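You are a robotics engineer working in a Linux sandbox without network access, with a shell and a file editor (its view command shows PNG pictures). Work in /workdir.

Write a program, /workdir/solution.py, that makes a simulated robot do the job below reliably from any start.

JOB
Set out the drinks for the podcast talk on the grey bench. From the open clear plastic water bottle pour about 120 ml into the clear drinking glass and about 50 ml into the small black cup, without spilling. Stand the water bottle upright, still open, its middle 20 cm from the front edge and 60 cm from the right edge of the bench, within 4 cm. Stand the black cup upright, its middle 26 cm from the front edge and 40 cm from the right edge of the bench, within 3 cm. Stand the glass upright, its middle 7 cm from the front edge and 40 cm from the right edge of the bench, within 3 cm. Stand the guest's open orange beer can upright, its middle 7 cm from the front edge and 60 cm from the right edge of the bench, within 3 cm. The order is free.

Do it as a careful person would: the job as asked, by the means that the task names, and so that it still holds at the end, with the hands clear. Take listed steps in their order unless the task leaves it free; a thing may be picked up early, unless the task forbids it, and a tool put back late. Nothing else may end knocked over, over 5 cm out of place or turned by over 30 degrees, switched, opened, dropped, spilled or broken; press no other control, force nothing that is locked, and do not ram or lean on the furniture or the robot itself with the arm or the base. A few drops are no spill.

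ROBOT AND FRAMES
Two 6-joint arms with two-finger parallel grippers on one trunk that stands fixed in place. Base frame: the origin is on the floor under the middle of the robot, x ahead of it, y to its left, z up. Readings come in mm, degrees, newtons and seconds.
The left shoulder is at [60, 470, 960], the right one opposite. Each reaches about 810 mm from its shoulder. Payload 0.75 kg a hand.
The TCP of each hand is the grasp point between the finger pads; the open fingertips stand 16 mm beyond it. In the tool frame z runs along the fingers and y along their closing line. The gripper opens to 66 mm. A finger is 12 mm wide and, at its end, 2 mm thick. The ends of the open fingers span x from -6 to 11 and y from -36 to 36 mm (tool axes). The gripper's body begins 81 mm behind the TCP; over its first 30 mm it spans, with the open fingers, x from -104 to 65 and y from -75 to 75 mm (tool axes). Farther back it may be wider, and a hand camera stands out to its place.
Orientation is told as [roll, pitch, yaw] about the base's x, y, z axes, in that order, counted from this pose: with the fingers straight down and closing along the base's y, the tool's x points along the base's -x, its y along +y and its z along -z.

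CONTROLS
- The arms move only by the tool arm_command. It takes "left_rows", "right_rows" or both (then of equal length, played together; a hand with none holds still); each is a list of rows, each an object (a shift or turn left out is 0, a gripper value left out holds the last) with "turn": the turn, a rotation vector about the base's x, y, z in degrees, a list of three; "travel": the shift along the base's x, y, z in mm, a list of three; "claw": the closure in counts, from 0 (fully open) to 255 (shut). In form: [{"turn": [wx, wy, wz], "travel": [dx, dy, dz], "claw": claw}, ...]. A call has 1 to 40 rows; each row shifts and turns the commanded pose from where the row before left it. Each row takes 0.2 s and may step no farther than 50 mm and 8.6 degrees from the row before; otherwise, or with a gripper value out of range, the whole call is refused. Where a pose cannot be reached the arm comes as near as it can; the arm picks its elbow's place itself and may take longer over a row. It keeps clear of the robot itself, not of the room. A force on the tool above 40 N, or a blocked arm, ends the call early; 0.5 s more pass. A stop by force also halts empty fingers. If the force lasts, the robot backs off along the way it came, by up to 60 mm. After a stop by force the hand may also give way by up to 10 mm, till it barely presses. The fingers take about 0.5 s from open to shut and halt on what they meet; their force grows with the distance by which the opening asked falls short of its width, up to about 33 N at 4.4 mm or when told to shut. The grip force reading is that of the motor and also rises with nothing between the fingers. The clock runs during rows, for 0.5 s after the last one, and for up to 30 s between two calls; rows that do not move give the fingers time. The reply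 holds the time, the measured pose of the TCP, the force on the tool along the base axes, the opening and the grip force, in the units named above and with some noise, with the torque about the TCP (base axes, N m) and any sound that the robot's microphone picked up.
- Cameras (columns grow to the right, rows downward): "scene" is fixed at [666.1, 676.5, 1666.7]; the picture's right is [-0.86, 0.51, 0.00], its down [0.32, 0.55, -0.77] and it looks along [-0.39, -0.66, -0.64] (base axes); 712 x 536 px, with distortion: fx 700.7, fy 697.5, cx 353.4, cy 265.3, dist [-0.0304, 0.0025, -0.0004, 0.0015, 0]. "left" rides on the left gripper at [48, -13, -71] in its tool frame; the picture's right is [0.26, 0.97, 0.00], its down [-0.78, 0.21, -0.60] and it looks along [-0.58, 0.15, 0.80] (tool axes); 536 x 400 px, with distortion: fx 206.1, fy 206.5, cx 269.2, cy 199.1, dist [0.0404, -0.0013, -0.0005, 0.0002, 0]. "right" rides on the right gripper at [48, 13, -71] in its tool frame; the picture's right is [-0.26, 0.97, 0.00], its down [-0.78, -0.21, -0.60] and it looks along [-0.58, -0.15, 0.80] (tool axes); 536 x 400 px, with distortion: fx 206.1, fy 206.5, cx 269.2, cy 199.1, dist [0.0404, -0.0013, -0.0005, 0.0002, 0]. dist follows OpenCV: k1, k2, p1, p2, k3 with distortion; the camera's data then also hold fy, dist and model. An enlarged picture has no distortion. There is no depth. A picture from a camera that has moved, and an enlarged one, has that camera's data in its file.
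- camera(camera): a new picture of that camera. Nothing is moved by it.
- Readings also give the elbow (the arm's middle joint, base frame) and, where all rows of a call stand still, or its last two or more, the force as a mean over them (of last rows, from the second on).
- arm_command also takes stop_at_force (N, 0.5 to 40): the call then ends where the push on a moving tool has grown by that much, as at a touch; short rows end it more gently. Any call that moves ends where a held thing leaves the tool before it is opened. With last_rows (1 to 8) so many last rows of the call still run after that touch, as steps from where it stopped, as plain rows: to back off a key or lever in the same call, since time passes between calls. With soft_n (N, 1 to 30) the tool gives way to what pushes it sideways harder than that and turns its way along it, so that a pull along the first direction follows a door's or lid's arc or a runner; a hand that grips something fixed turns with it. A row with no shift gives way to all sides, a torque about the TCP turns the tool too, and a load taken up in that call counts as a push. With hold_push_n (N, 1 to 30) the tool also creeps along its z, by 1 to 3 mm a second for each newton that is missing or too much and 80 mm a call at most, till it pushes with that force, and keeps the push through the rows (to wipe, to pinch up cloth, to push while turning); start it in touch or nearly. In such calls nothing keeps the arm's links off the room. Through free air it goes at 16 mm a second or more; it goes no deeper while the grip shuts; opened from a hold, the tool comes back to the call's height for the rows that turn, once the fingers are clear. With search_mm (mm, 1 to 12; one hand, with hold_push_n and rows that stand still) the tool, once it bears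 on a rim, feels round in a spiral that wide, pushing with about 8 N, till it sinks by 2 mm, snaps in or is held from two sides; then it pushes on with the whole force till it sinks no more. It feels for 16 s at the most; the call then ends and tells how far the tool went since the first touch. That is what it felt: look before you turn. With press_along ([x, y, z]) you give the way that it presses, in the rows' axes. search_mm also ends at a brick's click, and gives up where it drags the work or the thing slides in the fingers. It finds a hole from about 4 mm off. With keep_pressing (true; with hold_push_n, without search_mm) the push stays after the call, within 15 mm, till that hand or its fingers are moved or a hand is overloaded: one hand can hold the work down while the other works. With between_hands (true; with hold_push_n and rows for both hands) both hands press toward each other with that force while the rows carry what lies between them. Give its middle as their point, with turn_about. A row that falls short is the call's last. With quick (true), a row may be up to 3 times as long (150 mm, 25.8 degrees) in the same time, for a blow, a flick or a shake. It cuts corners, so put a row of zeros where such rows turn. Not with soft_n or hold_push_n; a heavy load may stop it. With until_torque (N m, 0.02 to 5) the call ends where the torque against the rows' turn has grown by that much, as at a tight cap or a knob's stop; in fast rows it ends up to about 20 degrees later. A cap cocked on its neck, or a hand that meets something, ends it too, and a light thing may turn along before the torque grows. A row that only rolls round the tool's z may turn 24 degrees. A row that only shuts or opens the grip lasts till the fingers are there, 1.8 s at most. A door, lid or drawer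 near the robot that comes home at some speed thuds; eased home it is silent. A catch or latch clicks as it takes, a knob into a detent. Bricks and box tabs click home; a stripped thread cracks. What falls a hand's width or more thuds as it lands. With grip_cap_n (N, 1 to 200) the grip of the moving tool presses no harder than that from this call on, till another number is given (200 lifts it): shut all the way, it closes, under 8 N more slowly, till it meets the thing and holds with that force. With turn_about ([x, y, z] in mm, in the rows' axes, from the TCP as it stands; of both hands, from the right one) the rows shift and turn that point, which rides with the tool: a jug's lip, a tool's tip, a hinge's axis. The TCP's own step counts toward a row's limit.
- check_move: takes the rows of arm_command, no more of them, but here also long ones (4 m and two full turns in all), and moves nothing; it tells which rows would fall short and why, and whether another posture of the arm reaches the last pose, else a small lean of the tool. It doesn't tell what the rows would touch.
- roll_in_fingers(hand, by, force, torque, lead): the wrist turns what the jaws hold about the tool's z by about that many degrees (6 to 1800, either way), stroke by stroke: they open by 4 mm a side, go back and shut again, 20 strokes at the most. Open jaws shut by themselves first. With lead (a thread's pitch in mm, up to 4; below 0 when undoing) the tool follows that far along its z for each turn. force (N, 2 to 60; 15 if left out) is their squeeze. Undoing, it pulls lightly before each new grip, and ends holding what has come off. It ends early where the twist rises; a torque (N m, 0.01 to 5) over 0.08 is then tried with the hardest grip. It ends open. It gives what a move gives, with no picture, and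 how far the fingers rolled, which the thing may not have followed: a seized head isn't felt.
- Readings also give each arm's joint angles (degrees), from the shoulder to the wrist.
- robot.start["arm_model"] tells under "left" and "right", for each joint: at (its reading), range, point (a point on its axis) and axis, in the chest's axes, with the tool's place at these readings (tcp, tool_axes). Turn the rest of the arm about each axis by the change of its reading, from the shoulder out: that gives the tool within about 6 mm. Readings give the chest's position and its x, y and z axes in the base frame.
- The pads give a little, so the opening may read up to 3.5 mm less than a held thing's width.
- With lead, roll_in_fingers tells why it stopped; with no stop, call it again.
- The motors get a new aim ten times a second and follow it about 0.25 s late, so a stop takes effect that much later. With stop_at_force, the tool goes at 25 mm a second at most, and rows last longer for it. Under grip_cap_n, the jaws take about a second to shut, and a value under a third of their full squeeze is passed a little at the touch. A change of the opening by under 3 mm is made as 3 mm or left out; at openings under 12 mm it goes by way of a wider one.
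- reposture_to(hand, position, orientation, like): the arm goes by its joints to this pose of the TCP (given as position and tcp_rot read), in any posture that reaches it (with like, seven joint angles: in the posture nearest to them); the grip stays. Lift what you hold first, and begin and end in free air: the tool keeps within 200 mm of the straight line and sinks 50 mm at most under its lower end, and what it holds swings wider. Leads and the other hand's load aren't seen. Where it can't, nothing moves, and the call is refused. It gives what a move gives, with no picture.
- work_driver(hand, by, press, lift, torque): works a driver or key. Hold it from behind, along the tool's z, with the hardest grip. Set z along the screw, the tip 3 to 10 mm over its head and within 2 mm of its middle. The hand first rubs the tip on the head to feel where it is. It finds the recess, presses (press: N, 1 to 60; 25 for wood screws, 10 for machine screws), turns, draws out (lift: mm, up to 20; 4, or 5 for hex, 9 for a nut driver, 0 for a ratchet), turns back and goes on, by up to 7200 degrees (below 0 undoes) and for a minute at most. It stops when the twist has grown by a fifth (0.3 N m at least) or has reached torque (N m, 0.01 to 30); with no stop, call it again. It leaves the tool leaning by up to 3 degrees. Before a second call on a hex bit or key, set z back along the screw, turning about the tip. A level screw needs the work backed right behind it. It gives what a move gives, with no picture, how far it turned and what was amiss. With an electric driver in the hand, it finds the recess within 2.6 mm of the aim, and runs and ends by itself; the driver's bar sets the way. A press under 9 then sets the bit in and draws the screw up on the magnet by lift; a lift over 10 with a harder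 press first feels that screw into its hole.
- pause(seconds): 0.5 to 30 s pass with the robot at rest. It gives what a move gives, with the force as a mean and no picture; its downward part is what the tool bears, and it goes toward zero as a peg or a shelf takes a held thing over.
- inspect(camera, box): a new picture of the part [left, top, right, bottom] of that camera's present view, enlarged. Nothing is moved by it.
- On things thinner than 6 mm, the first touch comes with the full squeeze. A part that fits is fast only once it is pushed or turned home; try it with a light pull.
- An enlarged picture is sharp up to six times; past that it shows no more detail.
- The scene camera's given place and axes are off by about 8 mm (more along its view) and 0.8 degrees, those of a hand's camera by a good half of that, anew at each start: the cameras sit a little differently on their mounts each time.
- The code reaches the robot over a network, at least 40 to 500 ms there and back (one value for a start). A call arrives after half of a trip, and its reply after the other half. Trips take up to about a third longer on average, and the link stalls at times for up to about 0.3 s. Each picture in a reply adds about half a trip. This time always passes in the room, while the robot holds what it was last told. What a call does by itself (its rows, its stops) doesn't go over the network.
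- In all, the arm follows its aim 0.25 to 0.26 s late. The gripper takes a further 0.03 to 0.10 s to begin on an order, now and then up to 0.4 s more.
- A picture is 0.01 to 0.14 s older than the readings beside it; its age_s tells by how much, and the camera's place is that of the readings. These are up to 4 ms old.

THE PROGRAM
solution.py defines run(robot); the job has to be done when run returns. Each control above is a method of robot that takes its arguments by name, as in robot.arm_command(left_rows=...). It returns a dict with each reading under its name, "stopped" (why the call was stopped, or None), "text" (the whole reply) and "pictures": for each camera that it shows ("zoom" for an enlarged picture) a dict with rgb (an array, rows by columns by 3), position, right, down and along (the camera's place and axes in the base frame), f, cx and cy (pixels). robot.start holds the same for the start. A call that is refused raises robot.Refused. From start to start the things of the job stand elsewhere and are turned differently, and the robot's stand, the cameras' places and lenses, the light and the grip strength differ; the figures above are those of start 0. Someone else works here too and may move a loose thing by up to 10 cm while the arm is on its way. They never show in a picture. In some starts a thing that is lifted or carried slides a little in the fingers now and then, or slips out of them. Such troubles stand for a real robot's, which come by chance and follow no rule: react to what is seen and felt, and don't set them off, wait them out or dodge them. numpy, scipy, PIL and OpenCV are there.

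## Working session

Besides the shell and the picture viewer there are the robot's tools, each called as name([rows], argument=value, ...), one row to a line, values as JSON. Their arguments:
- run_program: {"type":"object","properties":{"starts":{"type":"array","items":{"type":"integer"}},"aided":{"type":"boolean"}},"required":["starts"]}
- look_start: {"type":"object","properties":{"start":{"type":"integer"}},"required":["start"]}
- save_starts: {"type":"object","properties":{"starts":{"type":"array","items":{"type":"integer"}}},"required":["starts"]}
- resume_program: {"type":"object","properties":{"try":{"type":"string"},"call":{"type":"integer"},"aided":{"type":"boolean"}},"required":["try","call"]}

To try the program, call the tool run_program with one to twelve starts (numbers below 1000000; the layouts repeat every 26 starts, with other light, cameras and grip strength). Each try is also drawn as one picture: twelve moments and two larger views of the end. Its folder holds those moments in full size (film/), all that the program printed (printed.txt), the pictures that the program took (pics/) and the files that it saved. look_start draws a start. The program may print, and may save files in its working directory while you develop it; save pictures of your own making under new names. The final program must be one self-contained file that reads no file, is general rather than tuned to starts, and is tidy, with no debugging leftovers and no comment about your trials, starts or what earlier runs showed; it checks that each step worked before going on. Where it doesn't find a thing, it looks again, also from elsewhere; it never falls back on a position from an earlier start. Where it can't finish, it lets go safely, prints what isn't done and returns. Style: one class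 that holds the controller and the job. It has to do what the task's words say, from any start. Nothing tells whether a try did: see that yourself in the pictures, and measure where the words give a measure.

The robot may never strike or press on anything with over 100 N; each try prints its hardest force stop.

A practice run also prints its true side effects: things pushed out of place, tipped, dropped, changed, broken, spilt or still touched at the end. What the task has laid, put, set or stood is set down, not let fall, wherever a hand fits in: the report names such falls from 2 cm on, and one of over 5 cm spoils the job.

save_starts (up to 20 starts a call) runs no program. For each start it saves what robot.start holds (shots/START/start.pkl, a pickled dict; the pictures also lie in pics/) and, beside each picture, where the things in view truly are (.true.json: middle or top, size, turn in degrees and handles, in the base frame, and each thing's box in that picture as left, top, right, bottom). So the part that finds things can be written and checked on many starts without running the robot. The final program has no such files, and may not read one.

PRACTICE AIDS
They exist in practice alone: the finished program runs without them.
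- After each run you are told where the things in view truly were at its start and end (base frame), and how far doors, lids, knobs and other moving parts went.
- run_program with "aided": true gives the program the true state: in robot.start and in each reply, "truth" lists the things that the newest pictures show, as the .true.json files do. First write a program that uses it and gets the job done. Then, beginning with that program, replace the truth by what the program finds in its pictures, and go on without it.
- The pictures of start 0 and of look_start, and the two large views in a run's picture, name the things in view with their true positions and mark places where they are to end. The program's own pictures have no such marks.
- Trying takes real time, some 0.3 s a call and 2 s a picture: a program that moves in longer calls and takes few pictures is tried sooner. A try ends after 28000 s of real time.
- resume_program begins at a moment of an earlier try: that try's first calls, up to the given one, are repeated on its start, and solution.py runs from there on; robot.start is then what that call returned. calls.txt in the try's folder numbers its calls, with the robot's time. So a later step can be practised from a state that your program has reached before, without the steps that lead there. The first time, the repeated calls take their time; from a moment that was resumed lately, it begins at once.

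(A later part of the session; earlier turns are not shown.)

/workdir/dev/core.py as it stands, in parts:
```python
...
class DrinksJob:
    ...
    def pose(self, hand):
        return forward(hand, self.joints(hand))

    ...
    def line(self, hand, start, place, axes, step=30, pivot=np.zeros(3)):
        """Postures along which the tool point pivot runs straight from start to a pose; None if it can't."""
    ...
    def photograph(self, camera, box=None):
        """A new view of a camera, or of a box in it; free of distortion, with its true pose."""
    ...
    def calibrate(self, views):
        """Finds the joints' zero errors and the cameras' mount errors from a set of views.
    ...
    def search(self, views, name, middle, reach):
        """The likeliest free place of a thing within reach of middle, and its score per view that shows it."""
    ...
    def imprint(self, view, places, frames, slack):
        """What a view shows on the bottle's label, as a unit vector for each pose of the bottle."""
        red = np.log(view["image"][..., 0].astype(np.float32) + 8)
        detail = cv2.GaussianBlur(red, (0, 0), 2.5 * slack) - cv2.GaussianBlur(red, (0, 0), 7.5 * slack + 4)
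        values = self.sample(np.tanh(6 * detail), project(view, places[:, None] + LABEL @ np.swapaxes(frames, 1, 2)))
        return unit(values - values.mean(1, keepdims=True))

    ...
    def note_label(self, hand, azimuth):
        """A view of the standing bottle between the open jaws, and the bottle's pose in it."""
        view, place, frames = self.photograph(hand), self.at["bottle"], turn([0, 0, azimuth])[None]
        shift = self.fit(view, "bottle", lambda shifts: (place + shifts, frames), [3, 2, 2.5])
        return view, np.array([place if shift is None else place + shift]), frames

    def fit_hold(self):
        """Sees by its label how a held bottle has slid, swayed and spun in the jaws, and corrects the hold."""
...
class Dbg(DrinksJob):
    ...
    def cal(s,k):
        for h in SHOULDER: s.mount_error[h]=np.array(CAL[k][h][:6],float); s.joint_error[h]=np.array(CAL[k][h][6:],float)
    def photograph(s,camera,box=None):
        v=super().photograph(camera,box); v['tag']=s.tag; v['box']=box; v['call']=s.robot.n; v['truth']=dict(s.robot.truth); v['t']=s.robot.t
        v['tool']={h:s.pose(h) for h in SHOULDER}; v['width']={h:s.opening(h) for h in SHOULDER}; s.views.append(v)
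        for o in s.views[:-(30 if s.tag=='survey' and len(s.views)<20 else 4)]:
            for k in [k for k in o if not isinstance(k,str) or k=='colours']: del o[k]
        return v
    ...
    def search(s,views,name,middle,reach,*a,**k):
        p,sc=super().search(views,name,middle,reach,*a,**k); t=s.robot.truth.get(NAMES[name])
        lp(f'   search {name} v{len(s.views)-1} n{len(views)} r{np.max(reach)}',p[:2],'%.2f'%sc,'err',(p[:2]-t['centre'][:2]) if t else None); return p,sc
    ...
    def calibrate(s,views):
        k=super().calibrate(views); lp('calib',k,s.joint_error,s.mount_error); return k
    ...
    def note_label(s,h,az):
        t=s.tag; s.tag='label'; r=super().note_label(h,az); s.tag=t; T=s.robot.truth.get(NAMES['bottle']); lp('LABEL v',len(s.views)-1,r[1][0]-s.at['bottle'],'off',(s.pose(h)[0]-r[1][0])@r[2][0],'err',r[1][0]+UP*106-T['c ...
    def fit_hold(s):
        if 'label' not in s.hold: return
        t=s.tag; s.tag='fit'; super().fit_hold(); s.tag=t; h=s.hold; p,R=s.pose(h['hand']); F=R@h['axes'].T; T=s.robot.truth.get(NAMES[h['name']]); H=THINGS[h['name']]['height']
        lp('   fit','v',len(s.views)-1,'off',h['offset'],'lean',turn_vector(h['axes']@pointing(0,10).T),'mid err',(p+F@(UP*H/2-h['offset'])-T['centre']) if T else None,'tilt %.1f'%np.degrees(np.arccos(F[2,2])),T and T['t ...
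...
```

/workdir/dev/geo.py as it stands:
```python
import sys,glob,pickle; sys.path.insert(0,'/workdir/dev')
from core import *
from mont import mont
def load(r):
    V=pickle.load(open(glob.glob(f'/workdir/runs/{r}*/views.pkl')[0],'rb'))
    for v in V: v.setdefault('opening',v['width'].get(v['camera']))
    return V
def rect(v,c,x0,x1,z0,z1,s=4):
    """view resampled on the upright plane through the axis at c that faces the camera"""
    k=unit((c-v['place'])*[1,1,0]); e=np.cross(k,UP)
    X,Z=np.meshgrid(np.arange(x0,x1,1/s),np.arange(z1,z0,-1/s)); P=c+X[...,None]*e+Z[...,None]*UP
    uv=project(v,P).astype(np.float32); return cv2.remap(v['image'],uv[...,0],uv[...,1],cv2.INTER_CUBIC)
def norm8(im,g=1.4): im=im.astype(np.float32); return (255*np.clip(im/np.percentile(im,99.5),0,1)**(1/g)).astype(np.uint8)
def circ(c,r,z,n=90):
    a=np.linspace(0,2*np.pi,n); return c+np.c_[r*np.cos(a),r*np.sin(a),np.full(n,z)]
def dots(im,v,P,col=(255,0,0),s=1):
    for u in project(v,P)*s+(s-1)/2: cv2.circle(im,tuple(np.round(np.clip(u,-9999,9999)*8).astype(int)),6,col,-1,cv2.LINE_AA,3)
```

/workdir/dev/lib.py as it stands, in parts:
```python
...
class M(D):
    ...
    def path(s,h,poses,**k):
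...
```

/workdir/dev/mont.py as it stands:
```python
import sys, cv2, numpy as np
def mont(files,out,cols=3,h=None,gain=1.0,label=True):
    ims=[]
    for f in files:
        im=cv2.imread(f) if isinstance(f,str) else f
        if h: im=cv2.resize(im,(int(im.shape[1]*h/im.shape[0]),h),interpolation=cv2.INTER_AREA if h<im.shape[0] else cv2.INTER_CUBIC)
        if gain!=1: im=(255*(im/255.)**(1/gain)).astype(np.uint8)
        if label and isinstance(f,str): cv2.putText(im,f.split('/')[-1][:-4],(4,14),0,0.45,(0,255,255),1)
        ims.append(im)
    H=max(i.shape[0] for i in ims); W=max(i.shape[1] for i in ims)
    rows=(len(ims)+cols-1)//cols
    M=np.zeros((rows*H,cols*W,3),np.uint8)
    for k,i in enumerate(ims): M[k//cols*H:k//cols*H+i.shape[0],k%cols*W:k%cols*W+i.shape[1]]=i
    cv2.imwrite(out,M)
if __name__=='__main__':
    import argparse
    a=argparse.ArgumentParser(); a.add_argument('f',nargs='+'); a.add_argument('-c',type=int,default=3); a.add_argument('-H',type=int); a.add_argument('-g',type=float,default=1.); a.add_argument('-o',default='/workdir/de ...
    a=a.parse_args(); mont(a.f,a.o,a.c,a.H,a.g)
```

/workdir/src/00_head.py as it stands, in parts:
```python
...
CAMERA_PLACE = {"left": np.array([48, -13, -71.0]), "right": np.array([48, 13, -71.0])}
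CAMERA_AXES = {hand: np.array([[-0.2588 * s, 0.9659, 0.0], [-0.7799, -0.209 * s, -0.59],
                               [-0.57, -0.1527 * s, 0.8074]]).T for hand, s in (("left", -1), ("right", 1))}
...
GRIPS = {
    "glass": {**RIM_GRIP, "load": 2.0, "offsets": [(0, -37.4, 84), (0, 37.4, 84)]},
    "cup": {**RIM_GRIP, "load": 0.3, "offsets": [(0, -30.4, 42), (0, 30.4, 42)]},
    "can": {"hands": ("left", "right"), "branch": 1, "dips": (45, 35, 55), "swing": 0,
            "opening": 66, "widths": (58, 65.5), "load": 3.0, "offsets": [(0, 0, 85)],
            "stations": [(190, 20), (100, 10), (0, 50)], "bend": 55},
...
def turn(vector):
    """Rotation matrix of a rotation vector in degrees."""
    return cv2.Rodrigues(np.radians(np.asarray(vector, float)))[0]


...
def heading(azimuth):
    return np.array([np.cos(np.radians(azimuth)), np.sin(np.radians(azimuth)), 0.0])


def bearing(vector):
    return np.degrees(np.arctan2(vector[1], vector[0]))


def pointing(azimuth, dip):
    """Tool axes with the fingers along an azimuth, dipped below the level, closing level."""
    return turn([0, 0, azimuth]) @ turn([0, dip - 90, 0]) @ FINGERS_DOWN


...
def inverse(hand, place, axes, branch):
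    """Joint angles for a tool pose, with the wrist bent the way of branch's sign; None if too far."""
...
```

View /workdir/dev/m.png

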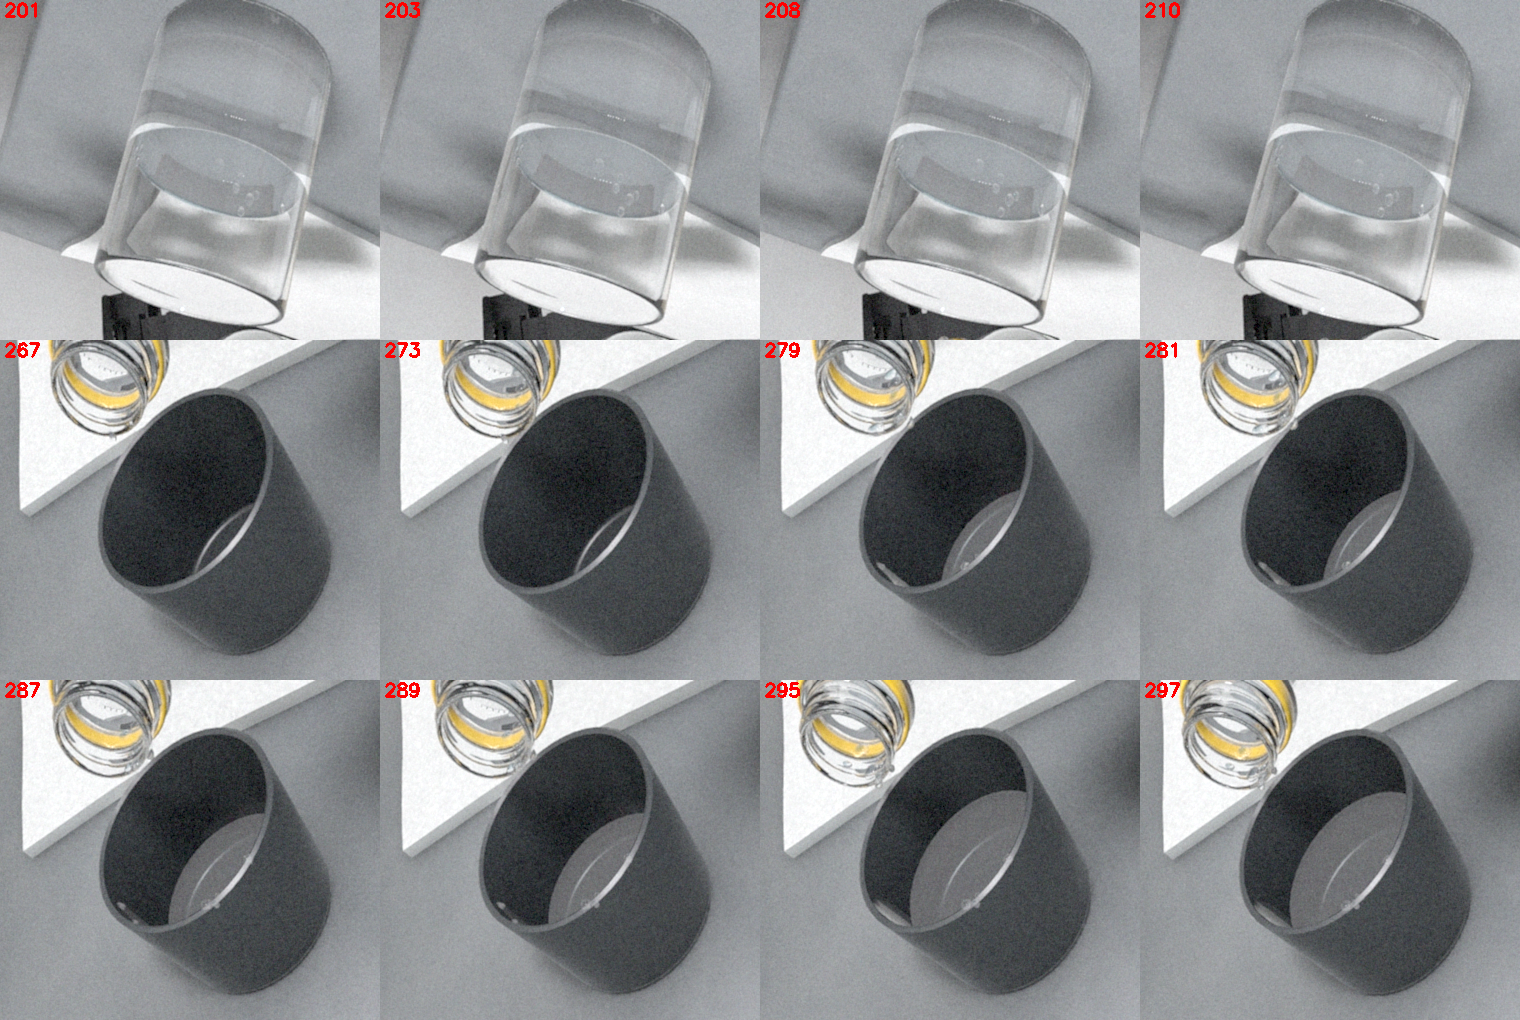

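```bash
cd /workdir && python3 - <<'E'
import sys,glob,json; sys.path.insert(0,'dev'); sys.path.insert(0,'/tmp')
import cv2,numpy as np, final_next as S
from geo import norm8,mont
np.set_printoptions(suppress=True,precision=1)
f='runs/063_start6175'
C=[l.split() for l in open(f+'/calls.txt') if len(l.split())>3]
P=sorted(p for p in glob.glob(f+'/pics/*.png') if not p.split('/')[-1].startswith('000'))
I=[k for k,c in enumerate(C) if c[3] in('inspect','camera')]; pic=dict(zip(I,P))
G=[k for k in I if C[k][3]=='camera' and 249<int(C[k][0])<304]
ims=[]
for k in G:
    j=json.load(open(pic[k][:-3]+'json')); A=np.stack([j[x] for x in('right','down','along')],1)@S.CAMERA_AXES['right'].T
    print(C[k][0],j['position'],np.degrees(np.arccos((A@S.pointing(0,10)[2])[2])).round(1),A[:,2].round(3).tolist())
    im=norm8(cv2.imread(pic[k])[...,::-1],1.5)[...,::-1].copy(); cv2.putText(im,C[k][0],(4,16),0,.6,(0,0,255),2)
    for y in range(50,400,50): cv2.line(im,(0,y),(535,y),(0,255,255),1) if y in(150,250) else 0
    cv2.line(im,(268,0),(268,399),(0,255,255),1); ims.append(im)
mont(ims[1:9]+ims[9:],'/workdir/dev/m.png',3)
E
```

```text
250 [375.0, -86.0, 966.2] 2.1 [0.841, 0.507, -0.19]
253 [376.9, -81.1, 1004.8] 2.2 [0.842, 0.514, -0.162]
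255 [411.9, -378.0, 1002.7] 2.1 [0.969, 0.16, -0.188]
262 [402.4, -403.7, 988.6] 82.2 [0.868, -0.318, -0.38]
268 [405.0, -404.5, 990.6] 81.2 [0.883, -0.283, -0.374]
274 [403.9, -404.9, 991.9] 82.2 [0.885, -0.276, -0.374]
282 [404.5, -404.3, 996.3] 83.1 [0.886, -0.277, -0.372]
290 [404.7, -403.4, 1000.1] 84.7 [0.883, -0.292, -0.366]
300 [408.7, -379.9, 998.7] 4.1 [0.961, 0.157, -0.227]
302 [373.3, -85.4, 995.4] 3.6 [0.831, 0.511, -0.22]
```

View /workdir/dev/m.png

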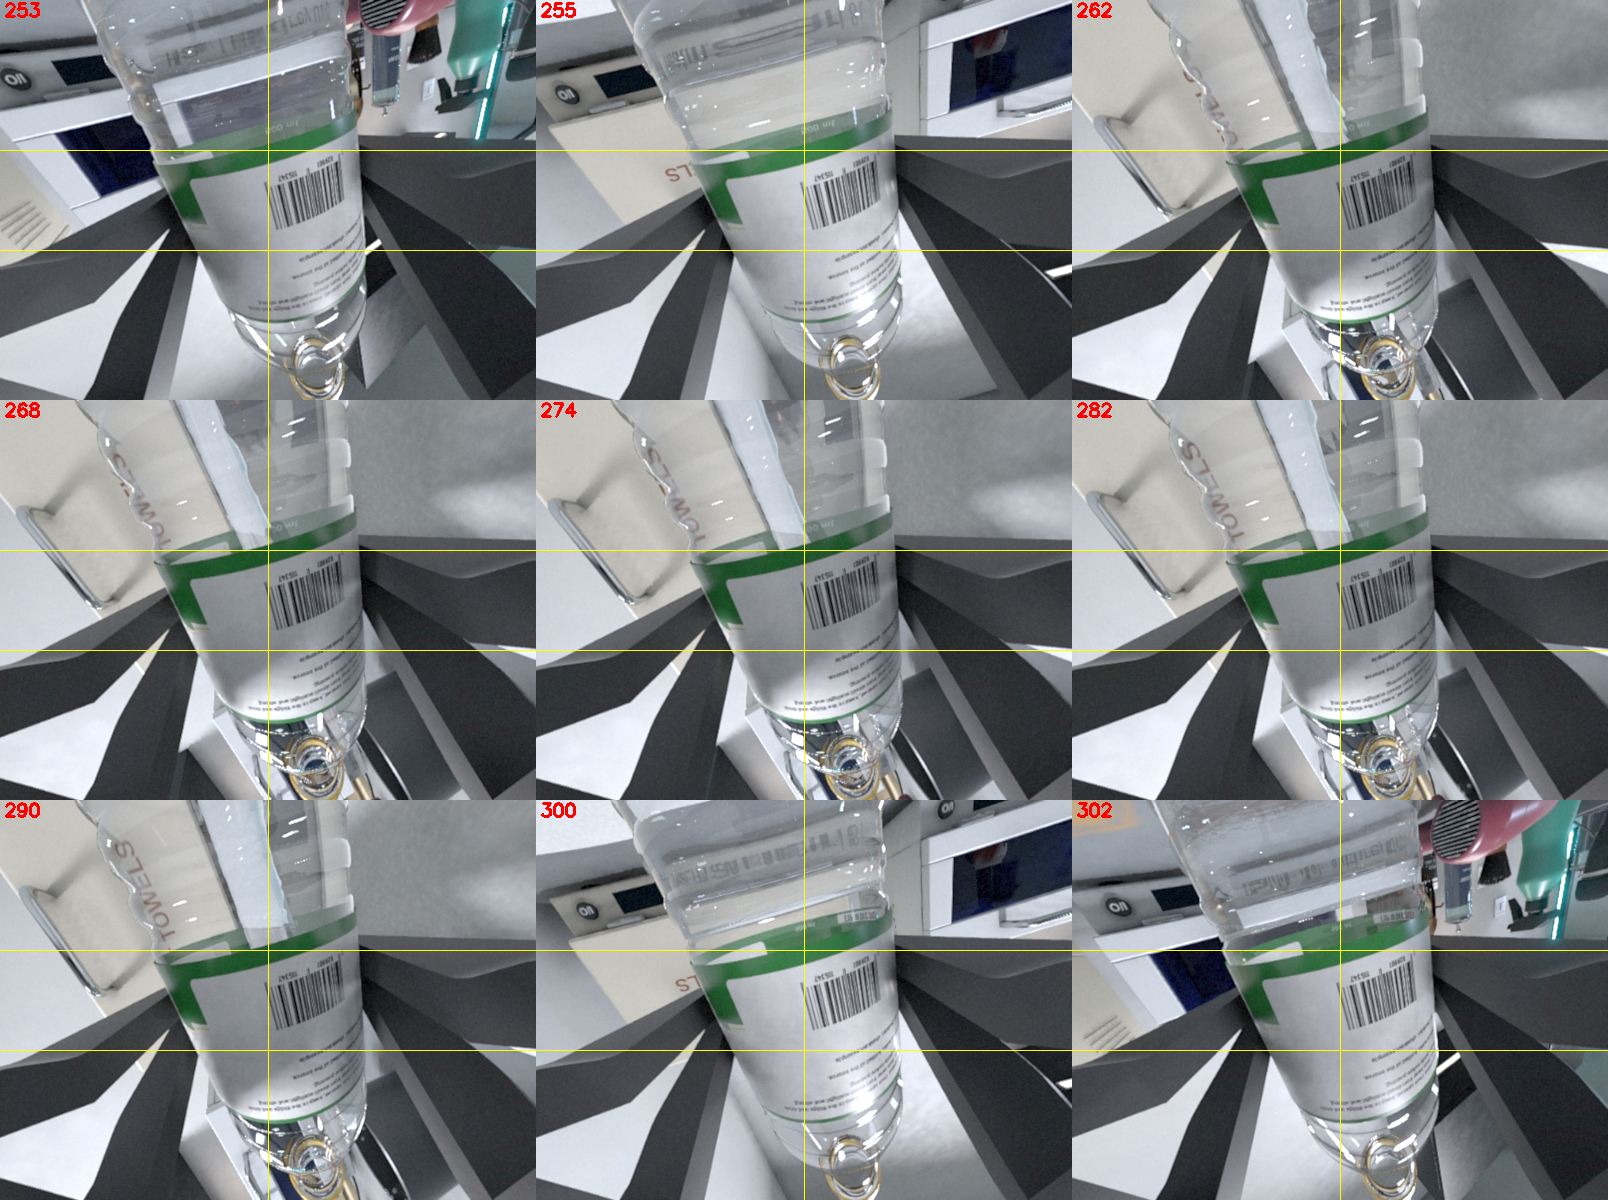

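```bash
cd /workdir && cat > dev/refit.py <<'E'
"""offline fit_hold on the right-camera pictures of a clean run, with several mount errors"""
import sys,glob,json,pickle; sys.path.insert(0,'/tmp')
import cv2,numpy as np, final_next as S
from scipy.spatial.transform import Rotation
np.set_printoptions(suppress=True,precision=1,linewidth=200)
f=sys.argv[1]; lo,hi=int(sys.argv[2]),int(sys.argv[3])
C=[l.split() for l in open(f+'/calls.txt') if len(l.split())>3]
P=sorted(p for p in glob.glob(f+'/pics/*.png') if not p.split('/')[-1].startswith('000'))
I=[k for k,c in enumerate(C) if c[3] in('inspect','camera')]; pic=dict(zip(I,P))
class R:
    start={}
    def camera(s,camera): return {'pictures':{camera:s.p}}
class J(S.DrinksJob):
    def read_joints(s,h): return s.q
    def opening(s,h): return s.w
    def show(s,k,w):
        j=json.load(open(pic[k][:-3]+'json')); j['rgb']=cv2.imread(pic[k])[...,::-1].copy(); s.robot.p=j; s.w=w
        h=pic[k].split('_')[-1][:-4]
        if h=='scene': return h
        A=Rotation.from_matrix(np.stack([j[x] for x in('right','down','along')],1)@S.CAMERA_AXES[h].T).as_matrix(); tcp=np.array(j['position'])-A@S.CAMERA_PLACE[h]
        s.q=S.inverse(h,tcp,A,-1 if w<66 or int(C[k][0])>=lo else 1); return h
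d=J(R()); K=[k for k in I if C[k][3]=='camera']
views=[d.photograph(d.show(k,66)) for k in K[:18]]; print(d.calibrate(views),d.joint_error['right'],d.mount_error['right'])
G=[k for k in K if lo<=int(C[k][0])<=hi]
d.show(G[0],66); tcp,tool=d.pose('right'); az=S.bearing(tool[:,2])
hold={**S.GRIPS['bottle'],'name':'bottle','hand':'right','offset':np.array([3,0,tcp[2]-S.BENCH]),'axes':S.pointing(0,10),'sway':0.0,'far':0}
d.at={'bottle':np.r_[(tcp-3*S.heading(az))[:2],S.BENCH]}; hold['label']=d.note_label('right',az); d.hold=hold
for k in G[1:]:
    d.show(k,59); d.fit_hold(); print(C[k][0],d.hold['offset'],'%.1f'%d.hold['sway'])
    keep=d.hold; out=[]
    for r in range(5): d.fit_hold(); out.append(d.hold['sway'])
    d.hold=keep; print('     again',np.array(out))
E
python3 dev/refit.py runs/063_start6175 250 302
```

```text
1205 [ 0.7  0.2 -0.3 -1.8 -0.5 -0.9] [-6.9 -1.9  3.9 -0.1  0.6  0.1]
253 [ 1.2  0.  81.8] -2.0
     again [-2.1 -2.  -2.1 -2.2 -2. ]
255 [ 1.3 -0.  82. ] -2.0
     again [-1.7 -1.5 -1.6 -1.9 -1.9]
262 [ 1.5 -0.6 83.9] 1.0
     again [0.9 1.  0.9 0.9 0.9]
268 [ 1.6 -0.7 84.1] 1.3
     again [1.3 1.3 1.3 1.2 1.2]
274 [ 1.6 -0.7 84.1] 1.3
     again [1.3 1.2 1.3 1.3 1.2]
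282 [ 1.7 -1.  84.2] 1.3
     again [1.4 1.4 1.5 1.4 1.5]
290 [ 2.  -0.7 82. ] -2.5
     again [-2.5 -2.6 -2.6 -2.6 -2.4]
300 [ 2.  -0.4 82.6] -1.4
     again [-1.3 -1.4 -1.1 -1.4 -1.3]
302 [ 1.6 -0.3 82.2] -1.9
     again [-1.9 -2.  -2.  -2.  -2. ]
```

```bash
cd /workdir; cat > dev/chain.py <<'E'
import sys,glob,pickle,re; sys.path.insert(0,'/tmp')
import cv2,numpy as np, final_next as S
from scipy.spatial.transform import Rotation
np.set_printoptions(suppress=True,precision=2,linewidth=220)
class R: start={}
class J(S.DrinksJob):
    def pose(s,h): return s.v['tool'][h]
    def photograph(s,c,b=None): return s.v
def placed(d):
    tcp,tool=d.pose('right'); F=tool@d.hold['axes'].T; return (tcp-F@d.hold['offset'])[None],F[None]
for f in sorted(sum([glob.glob(f'/workdir/runs/{r}*') for r in sys.argv[1:]],[])):
    V=pickle.load(open(f+'/views.pkl','rb')); c=pickle.load(open(f+'/cal.pkl','rb')); d=J(R); d.joint_error,d.mount_error=c['je'],c['me']
    rows=[]; prev=None
    for l in open(f+'/log.txt'):
        if l.startswith('POUR'): prev=None; rows.append('\n  '+l.split()[1])
        if l.startswith('   fit'):
            o=re.search(r'v (\d+) off \[(.*?)\] lean \[(.*?)\].*tilt (\S+) (\S+)',l); d.v=V[int(o[1])]
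            if float(o[4])<45 or d.v['camera']!='right': prev=None; continue
            off=np.array(o[2].split(),float); sw=-float(o[3].split()[1])
            if prev is not None:
                d.hold=prev[0]; cs=[(d.imprint(d.v,*placed(d),sl)@pi)[0] for sl,pi in zip((.4,1.0),prev[1])]
                rows.append(' %+.1f:%.2f'%(sw-prev[0]['sway'],cs[0])+('*' if cs[0]<.93 else ''))
            d.hold=dict(offset=off,sway=sw,axes=S.turn([0,-sw,0])@S.pointing(0,10))
            prev=(d.hold,[d.imprint(d.v,*placed(d),sl)[0] for sl in(.4,1.0)])
    print(f.split('/')[-1],''.join(rows))
E
python3 dev/chain.py 061 045 046 048 2>&1 | tail -70
```

```text
045_start1022 
  glass -2.2:0.19* +0.3:0.84* +0.0:0.82* +0.2:0.86* -5.0:0.21* -0.4:0.88* +0.0:0.88* -0.7:0.36*
  cup +1.1:0.83* -0.9:0.89* +0.4:0.96 +0.3:0.93* -0.2:0.82*
045_start151 
  glass +0.3:0.84* +0.0:0.69* -0.1:0.95 +0.0:0.95 -0.1:0.96 +0.2:0.89* +0.0:0.92* +0.0:0.96 +0.0:0.97
  cup +0.1:0.86* +0.0:0.94 +0.0:0.98 +0.1:0.97
045_start153 
  glass -0.4:0.56* -1.0:0.83* +2.1:0.95 -0.8:0.87* -1.7:0.81* -0.1:0.73* +0.2:0.82* -0.1:0.98 +0.1:0.90*
  cup +0.4:0.82* +0.7:0.81* -1.0:0.85*
045_start29 
  glass -0.1:0.50* +0.0:0.76* +0.0:0.86* -0.3:0.95 +0.0:0.74* -0.2:0.88* +1.1:0.93 -0.8:0.83*
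  cup +0.0:0.66* +0.0:0.92* +0.1:0.82*
046_start1022 
  glass +0.0:0.80* -2.0:0.27* +1.0:0.76* +0.0:0.90* -1.6:0.89* +0.3:0.82* +1.3:0.85* -0.7:0.78*
  cup -0.2:0.67* +0.0:0.78* +0.1:0.88* +0.2:0.95
046_start2003 
  glass -0.6:0.78* -0.6:0.85* +0.2:0.86* +0.3:0.84* -0.2:0.94 +1.1:0.87* +0.0:0.82* -0.1:0.72* -0.2:0.94
  cup +0.0:0.76* +0.0:0.83* +0.2:0.99 +0.1:0.86*
046_start2010 
  glass -0.1:0.53* -0.6:0.86* -0.1:0.87* +0.2:0.83* -0.2:0.94 +0.0:0.92* +0.1:0.97 +0.1:0.90* +0.0:0.89*
  cup +0.1:0.72* +0.0:0.95 +0.0:0.97 +0.1:0.92*
046_start2017 
  glass -0.1:0.74* -0.4:0.80* +0.0:0.77* +0.1:0.88* +0.1:0.97 +0.1:0.89* -0.1:0.90*
  cup -0.3:0.71* +0.4:0.88* -0.3:0.98 +0.3:0.98
048_start1001 
  glass -0.2:0.61* +0.6:0.76* -0.5:0.86* +0.0:0.90* +0.2:0.86* -0.1:0.98 +0.0:0.94 +0.0:0.85*
  cup +0.2:0.98 +0.3:0.94 +0.1:0.97 +0.0:0.97 +0.2:0.93
048_start3001 
  glass +0.1:0.69* +0.2:0.84* -0.2:0.88* +0.0:0.77* +0.1:0.86* +0.0:0.98 -0.1:0.97 +0.0:0.98
  cup +0.1:0.94 +0.0:0.97 +0.0:0.94
048_start3045 
  glass -0.6:0.83* -0.2:0.86* +0.1:0.82* +0.1:0.84* +0.1:0.95 -0.1:0.94 +0.1:0.95 -0.1:0.89* +0.1:0.98 +0.1:0.98
  cup -0.4:0.98 +0.2:0.96 -0.1:0.92*
048_start3056 
  glass +0.0:0.64* -0.2:0.83* +0.4:0.90* -0.1:0.93 +0.6:0.85* +0.0:0.96 -0.5:0.92* -0.1:0.93
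  cup -0.1:0.91* +0.1:0.89* +0.1:0.86* +0.0:0.97
061_start6070 
  glass +0.1:0.46* -0.2:0.53* +0.2:0.87* +0.0:0.87* -0.2:0.85* +0.1:0.90* +0.2:0.85* +0.0:0.85* +0.0:0.92* -0.1:0.86* +0.1:0.90* +0.0:0.94 +0.1:0.90* -0.2:0.93* +0.0:0.94 +0.0:0.82* -0.1:0.94 +0.1:0.69* -0.2:0.85* +0.4:0.93 -0.2:0.87* -0.7:0.91* -0.1:0.96 +0.0:0.83* +0.0:0.74* -0.3:0.92* +0.5:0.90* -0.3:0.62* +0.0:0.79*
  cup -0.1:0.81* +0.1:0.65* +0.4:0.75* +0.7:0.92* -0.7:0.86* -0.4:0.89* +0.1:0.90* +0.1:0.95 +0.1:0.76* +0.1:0.95 +1.5:0.29* +0.5:0.72* +0.0:0.95 +0.1:0.95
061_start6119 
  glass +0.2:0.88* +0.0:0.79* -0.3:0.79* +1.5:0.75* +0.2:0.91* +0.2:0.96 -0.1:0.92* -2.3:0.97 +2.5:0.85* -0.4:0.73* +0.2:0.94 -2.2:0.98 +0.6:0.91* +1.0:0.90* +0.7:0.88* -2.1:0.97 -0.2:0.89* +0.0:0.96 +0.1:0.98 +0.2:0.99 +1.7:0.87* -2.1:0.87* +0.6:0.81* -0.4:0.85* +0.0:0.94 +0.0:0.78* +0.3:0.92* +0.0:0.88* -0.1:0.84* +0.1:0.77*
  cup -0.2:0.98 +0.3:0.71* -0.1:0.81* +0.0:0.71* +0.0:0.96 -0.3:0.99 +0.1:0.99 +0.0:0.92* +0.1:0.95 +0.2:1.00 +0.0:0.88* -0.1:0.73* -0.1:0.98 -0.1:0.91* +0.0:0.90* +0.0:0.96
061_start6126 
  glass -0.6:0.56* +0.0:0.71* +0.2:0.80* +0.2:0.93* +0.0:0.80* -0.3:0.90* -0.1:0.95 +0.1:0.99 -0.1:0.95 +0.0:0.89* +0.1:0.99 +0.0:0.98 +0.0:0.96 +0.1:0.93 -0.1:0.99 +0.0:0.97 -0.1:0.98 +0.2:0.94 +0.0:0.91* -0.1:0.79* +0.1:0.81* +0.0:0.79* +0.0:0.93 -0.1:0.95 +0.0:0.88* +0.2:0.95 -0.1:0.83* +0.1:0.97 -0.1:0.63* +0.1:0.66* +0.4:0.94
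  cup +0.0:0.89* +0.1:0.92* +0.0:0.99 +0.0:0.98 -2.1:0.95 +0.0:0.93* +0.1:0.96 +0.0:0.98 +0.0:0.95 +0.1:0.90* +0.1:0.82* -0.1:0.97 +0.0:0.94 +0.0:0.99
```

```bash
cd /workdir && cat > dev/chain2.py <<'E'
import sys,glob,pickle,re; sys.path.insert(0,'/tmp')
import cv2,numpy as np, final_next as S
from scipy.spatial.transform import Rotation
np.set_printoptions(suppress=True,precision=1,linewidth=250)
class R: start={}
class J(S.DrinksJob):
    def pose(s,h): return s.v['tool'][h]
    def photograph(s,c,b=None): return s.v
def placed(d):
    tcp,tool=d.pose('right'); F=tool@d.hold['axes'].T; return (tcp-F@d.hold['offset'])[None],F[None]
for f in sorted(sum([glob.glob(f'/workdir/runs/{r}*') for r in sys.argv[1:]],[])):
    V=pickle.load(open(f+'/views.pkl','rb')); c=pickle.load(open(f+'/cal.pkl','rb')); d=J(R); d.joint_error,d.mount_error=c['je'],c['me']
    print(f.split('/')[-1]); prev=None; rows=[]
    def flush():
        if rows: print(np.array(rows).T,flush=True); rows.clear()
    for l in open(f+'/log.txt'):
        if l.startswith('POUR'): prev=None; flush()
        if l.startswith('   fit'):
            o=re.search(r'v (\d+) off \[(.*?)\] lean \[(.*?)\].*tilt (\S+) (\S+)',l); d.v=V[int(o[1])]
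            if float(o[4])<45 or d.v['camera']!='right': prev=None; continue
            off=np.array(o[2].split(),float); sw=-float(o[3].split()[1])
            if prev is None: d.hold=dict(S.GRIPS['bottle'],hand='right',offset=off,sway=sw,axes=S.turn([0,-sw,0])@S.pointing(0,10))
            else: d.fit_hold()
            prev=1; d.hold['label']=(d.v,*placed(d)); rows.append([sw,d.hold['sway'],off[2],d.hold['offset'][2]])
    flush()
E
time python3 dev/chain2.py 061 045 046_start1022 2>&1 | tail -90
```

```text
045_start1022
[[ -2.6  -4.8  -4.5  -4.5  -4.3  -9.3  -9.7  -9.7 -10.4]
 [ -2.6  -4.7  -4.8  -4.8  -4.5  -9.3  -9.3  -9.8 -11. ]
 [ 90.2  91.3  91.5  91.3  91.8  93.9  93.6  94.   94.6]
 [ 90.2  91.4  91.4  91.3  91.6  93.9  93.7  94.   94.6]]
[[-4.3 -3.2 -4.1 -3.7 -3.4 -3.6]
 [-4.3 -3.4 -4.2 -3.9 -3.6 -3.5]
 [81.9 83.3 82.5 82.7 82.9 83.1]
 [81.9 83.2 82.5 82.7 82.8 83.3]]
045_start151
[[-2.3 -2.  -2.  -2.1 -2.1 -2.2 -2.  -2.  -2.  -2. ]
 [-2.3 -2.1 -2.2 -2.2 -2.3 -2.5 -2.4 -2.4 -2.3 -2.3]
 [78.7 79.  79.1 79.1 79.2 79.1 79.4 79.2 79.1 79.2]
 [78.7 78.8 78.9 78.7 78.6 78.2 78.6 78.4 78.6 78.6]]
[[-2.2 -2.1 -2.1 -2.1 -2. ]
 [-2.2 -2.1 -2.2 -2.2 -2.1]
 [78.7 78.7 78.5 78.8 78.6]
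 [78.7 78.6 78.4 78.3 78.4]]
045_start153
[[-4.8 -5.2 -6.2 -4.1 -4.9 -6.6 -6.7 -6.5 -6.6 -6.5]
 [-4.8 -5.4 -5.1 -4.9 -5.  -4.9 -4.7 -4.8 -4.7 -4.9]
 [92.  90.9 90.3 91.6 91.4 90.5 89.8 90.5 90.4 90.1]
 [92.  90.8 91.1 91.3 91.4 91.8 91.3 91.8 91.7 91.3]]
[[-5.5 -5.1 -4.4 -5.4]
 [-5.5 -5.2 -5.1 -4.9]
 [91.5 91.6 92.2 91.2]
 [91.5 91.5 91.8 91.6]]
045_start29
[[ -0.1  -0.2  -0.2  -0.2  -0.5  -0.5  -0.7   0.4  -0.4]
 [ -0.1  -0.2  -0.2  -0.2  -0.3  -0.4  -0.3  -0.3  -0.3]
 [112.4 112.2 112.8 112.7 112.7 113.  112.8 113.3 112.4]
 [112.4 112.2 112.7 112.4 112.3 112.8 112.6 112.5 112.4]]
[[ -1.   -1.   -1.   -0.9]
 [ -1.   -1.   -1.   -0.8]
 [112.8 112.2 112.3 112.5]
 [112.8 112.2 112.4 112.5]]
046_start1022
[[-0.9 -0.9 -2.9 -1.9 -1.9 -3.5 -3.2 -1.9 -2.6]
 [-0.9 -1.1 -2.7 -2.4 -2.1 -1.4 -1.5 -2.1 -1.8]
 [89.5 89.3 89.2 89.7 89.9 89.4 89.4 89.8 89.5]
 [89.5 89.2 89.2 89.5 89.7 90.1 90.  89.7 89.9]]
[[-1.7 -1.9 -1.9 -1.8 -1.6]
 [-1.7 -1.9 -1.9 -1.9 -1.7]
 [89.2 89.5 89.5 89.7 89.8]
 [89.2 89.5 89.4 89.5 89.6]]
061_start6070
[[-1.  -0.9 -1.1 -0.9 -0.9 -1.1 -1.  -0.8 -0.8 -0.8 -0.9 -0.8 -0.8 -0.7 -0.9 -0.9 -0.9 -1.  -0.9 -1.1 -0.7 -0.9 -1.6 -1.7 -1.7 -1.7 -2.  -1.5 -1.8 -1.8]
 [-1.  -0.9 -1.  -0.8 -0.9 -0.9 -0.9 -0.9 -0.9 -0.9 -1.  -1.1 -1.1 -1.  -1.  -1.2 -1.1 -1.1 -1.1 -1.  -0.9 -1.1 -1.  -1.3 -1.2 -1.2 -1.1 -1.1 -0.7 -0.4]
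 [88.5 88.2 88.7 89.  89.  88.6 89.1 89.1 89.3 89.3 88.9 89.2 89.  89.  88.8 88.8 89.  89.1 89.1 89.1 89.2 88.9 87.9 87.9 87.9 87.7 87.3 87.7 87.7 87.4]
 [88.5 88.4 88.9 89.1 89.1 88.8 89.2 89.  89.2 89.2 88.7 89.  88.7 88.6 88.6 88.5 88.7 89.  88.8 89.  89.  88.6 88.9 88.8 88.8 88.6 88.4 88.7 89.2 89.2]]
[[-5.2 -5.3 -5.2 -4.8 -4.1 -4.8 -5.2 -5.1 -5.  -4.9 -4.8 -3.3 -2.8 -2.8 -2.7]
 [-5.2 -5.4 -4.3 -4.2 -4.3 -4.6 -5.  -5.  -5.2 -5.  -4.8 -3.1 -2.9 -3.2 -2.9]
 [89.2 88.9 89.6 89.8 90.3 89.9 89.2 89.2 89.2 89.8 90.1 89.  89.9 90.  89.9]
 [89.2 88.9 90.3 90.  90.2 90.  89.3 89.4 89.2 89.9 90.1 89.1 90.  89.9 90. ]]
061_start6119
[[-0.6 -0.4 -0.4 -0.7  0.8  1.   1.2  1.1 -1.2  1.3  0.9  1.1 -1.1 -0.5  0.5  1.2 -0.9 -1.1 -1.1 -1.  -0.8  0.9 -1.2 -0.6 -1.  -1.  -1.  -0.7 -0.7 -0.8 -0.7]
 [-0.6 -0.5 -0.7 -0.8 -1.1 -1.5 -1.6 -1.1 -1.1 -1.4 -1.1 -0.9 -1.  -1.2 -0.9 -1.  -1.  -1.3 -1.2 -1.1 -1.2 -1.3 -1.2 -0.7 -1.1 -1.2 -1.1 -1.  -1.  -0.9 -1. ]
 [85.9 85.9 85.9 85.8 86.6 86.5 86.5 86.6 85.4 86.7 86.5 86.5 85.6 85.8 86.8 86.7 85.6 85.5 85.5 85.4 85.5 86.  85.4 85.9 85.6 85.6 85.6 86.2 86.  85.7 85.9]
 [85.9 85.9 85.8 85.7 85.7 85.1 85.  85.5 85.4 85.2 85.6 85.4 85.6 85.4 85.7 85.6 85.6 85.5 85.4 85.3 85.3 84.9 85.6 85.9 85.5 85.5 85.6 85.9 85.8 85.6 85.7]]
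[[-0.4 -0.6 -0.3 -0.4 -0.4 -0.4 -0.7 -0.6 -0.6 -0.5 -0.3 -0.3 -0.4 -0.5 -0.6 -0.6 -0.6]
 [-0.4 -0.6 -0.7 -1.3 -1.3 -1.2 -1.  -0.8 -0.7 -0.7 -0.6 -0.6 -0.6 -0.6 -0.3 -0.4 -0.5]
 [86.1 86.3 86.2 86.  86.2 86.1 86.  86.2 86.  86.  86.  86.2 86.  85.6 85.9 85.8 85.9]
 [86.1 86.3 86.  85.5 85.8 85.6 85.9 86.1 86.  85.9 85.9 86.  86.1 85.8 86.5 86.1 86.1]]
061_start6126
[[-0.6 -1.2 -1.2 -1.  -0.8 -0.8 -1.1 -1.2 -1.1 -1.2 -1.2 -1.1 -1.1 -1.1 -1.  -1.1 -1.1 -1.2 -1.  -1.  -1.1 -1.  -1.  -1.  -1.1 -1.1 -0.9 -1.  -0.9 -1.  -0.9 -0.5]
 [-0.6 -0.7 -1.  -0.8 -0.8 -0.8 -0.8 -1.2 -1.1 -1.2 -1.2 -1.1 -1.1 -1.1 -1.1 -0.7 -0.7 -0.8 -0.6 -0.6 -0.6 -0.6 -1.1 -1.1 -1.1 -1.  -1.  -1.  -0.9 -1.1 -1.  -0.5]
 [84.1 83.6 84.  83.8 83.8 84.1 83.7 83.9 84.  83.9 83.8 84.  83.8 83.9 83.8 83.8 83.8 83.7 83.8 84.2 84.  83.8 83.7 84.  83.7 83.9 84.  84.  83.9 83.9 84.  84.1]
 [84.1 83.7 84.  84.  83.9 84.2 84.  84.1 84.1 83.9 84.1 84.3 84.  84.1 83.9 84.  84.1 84.  84.  84.5 84.4 84.1 83.8 84.1 83.9 83.9 83.9 84.1 84.1 84.  84.  84.1]]
[[ 1.6  1.6  1.7  1.7  1.7 -0.4 -0.4 -0.3 -0.3 -0.3 -0.2 -0.1 -0.2 -0.2 -0.2]
 [ 1.6  1.5  1.6  1.6  1.5  1.7  2.   1.8  1.7  1.8  1.8  1.9  1.8  1.9  1.8]
 [84.9 84.9 84.7 84.9 85.3 83.7 84.1 83.7 84.  83.9 84.1 84.  84.  84.  84.2]
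 [84.9 84.8 84.7 84.8 85.1 84.9 85.3 84.7 84.8 84.8 85.1 84.7 84.8 84.9 84.9]]
real	3m4.013s
user	4m48.974s
sys	0m11.863s
```

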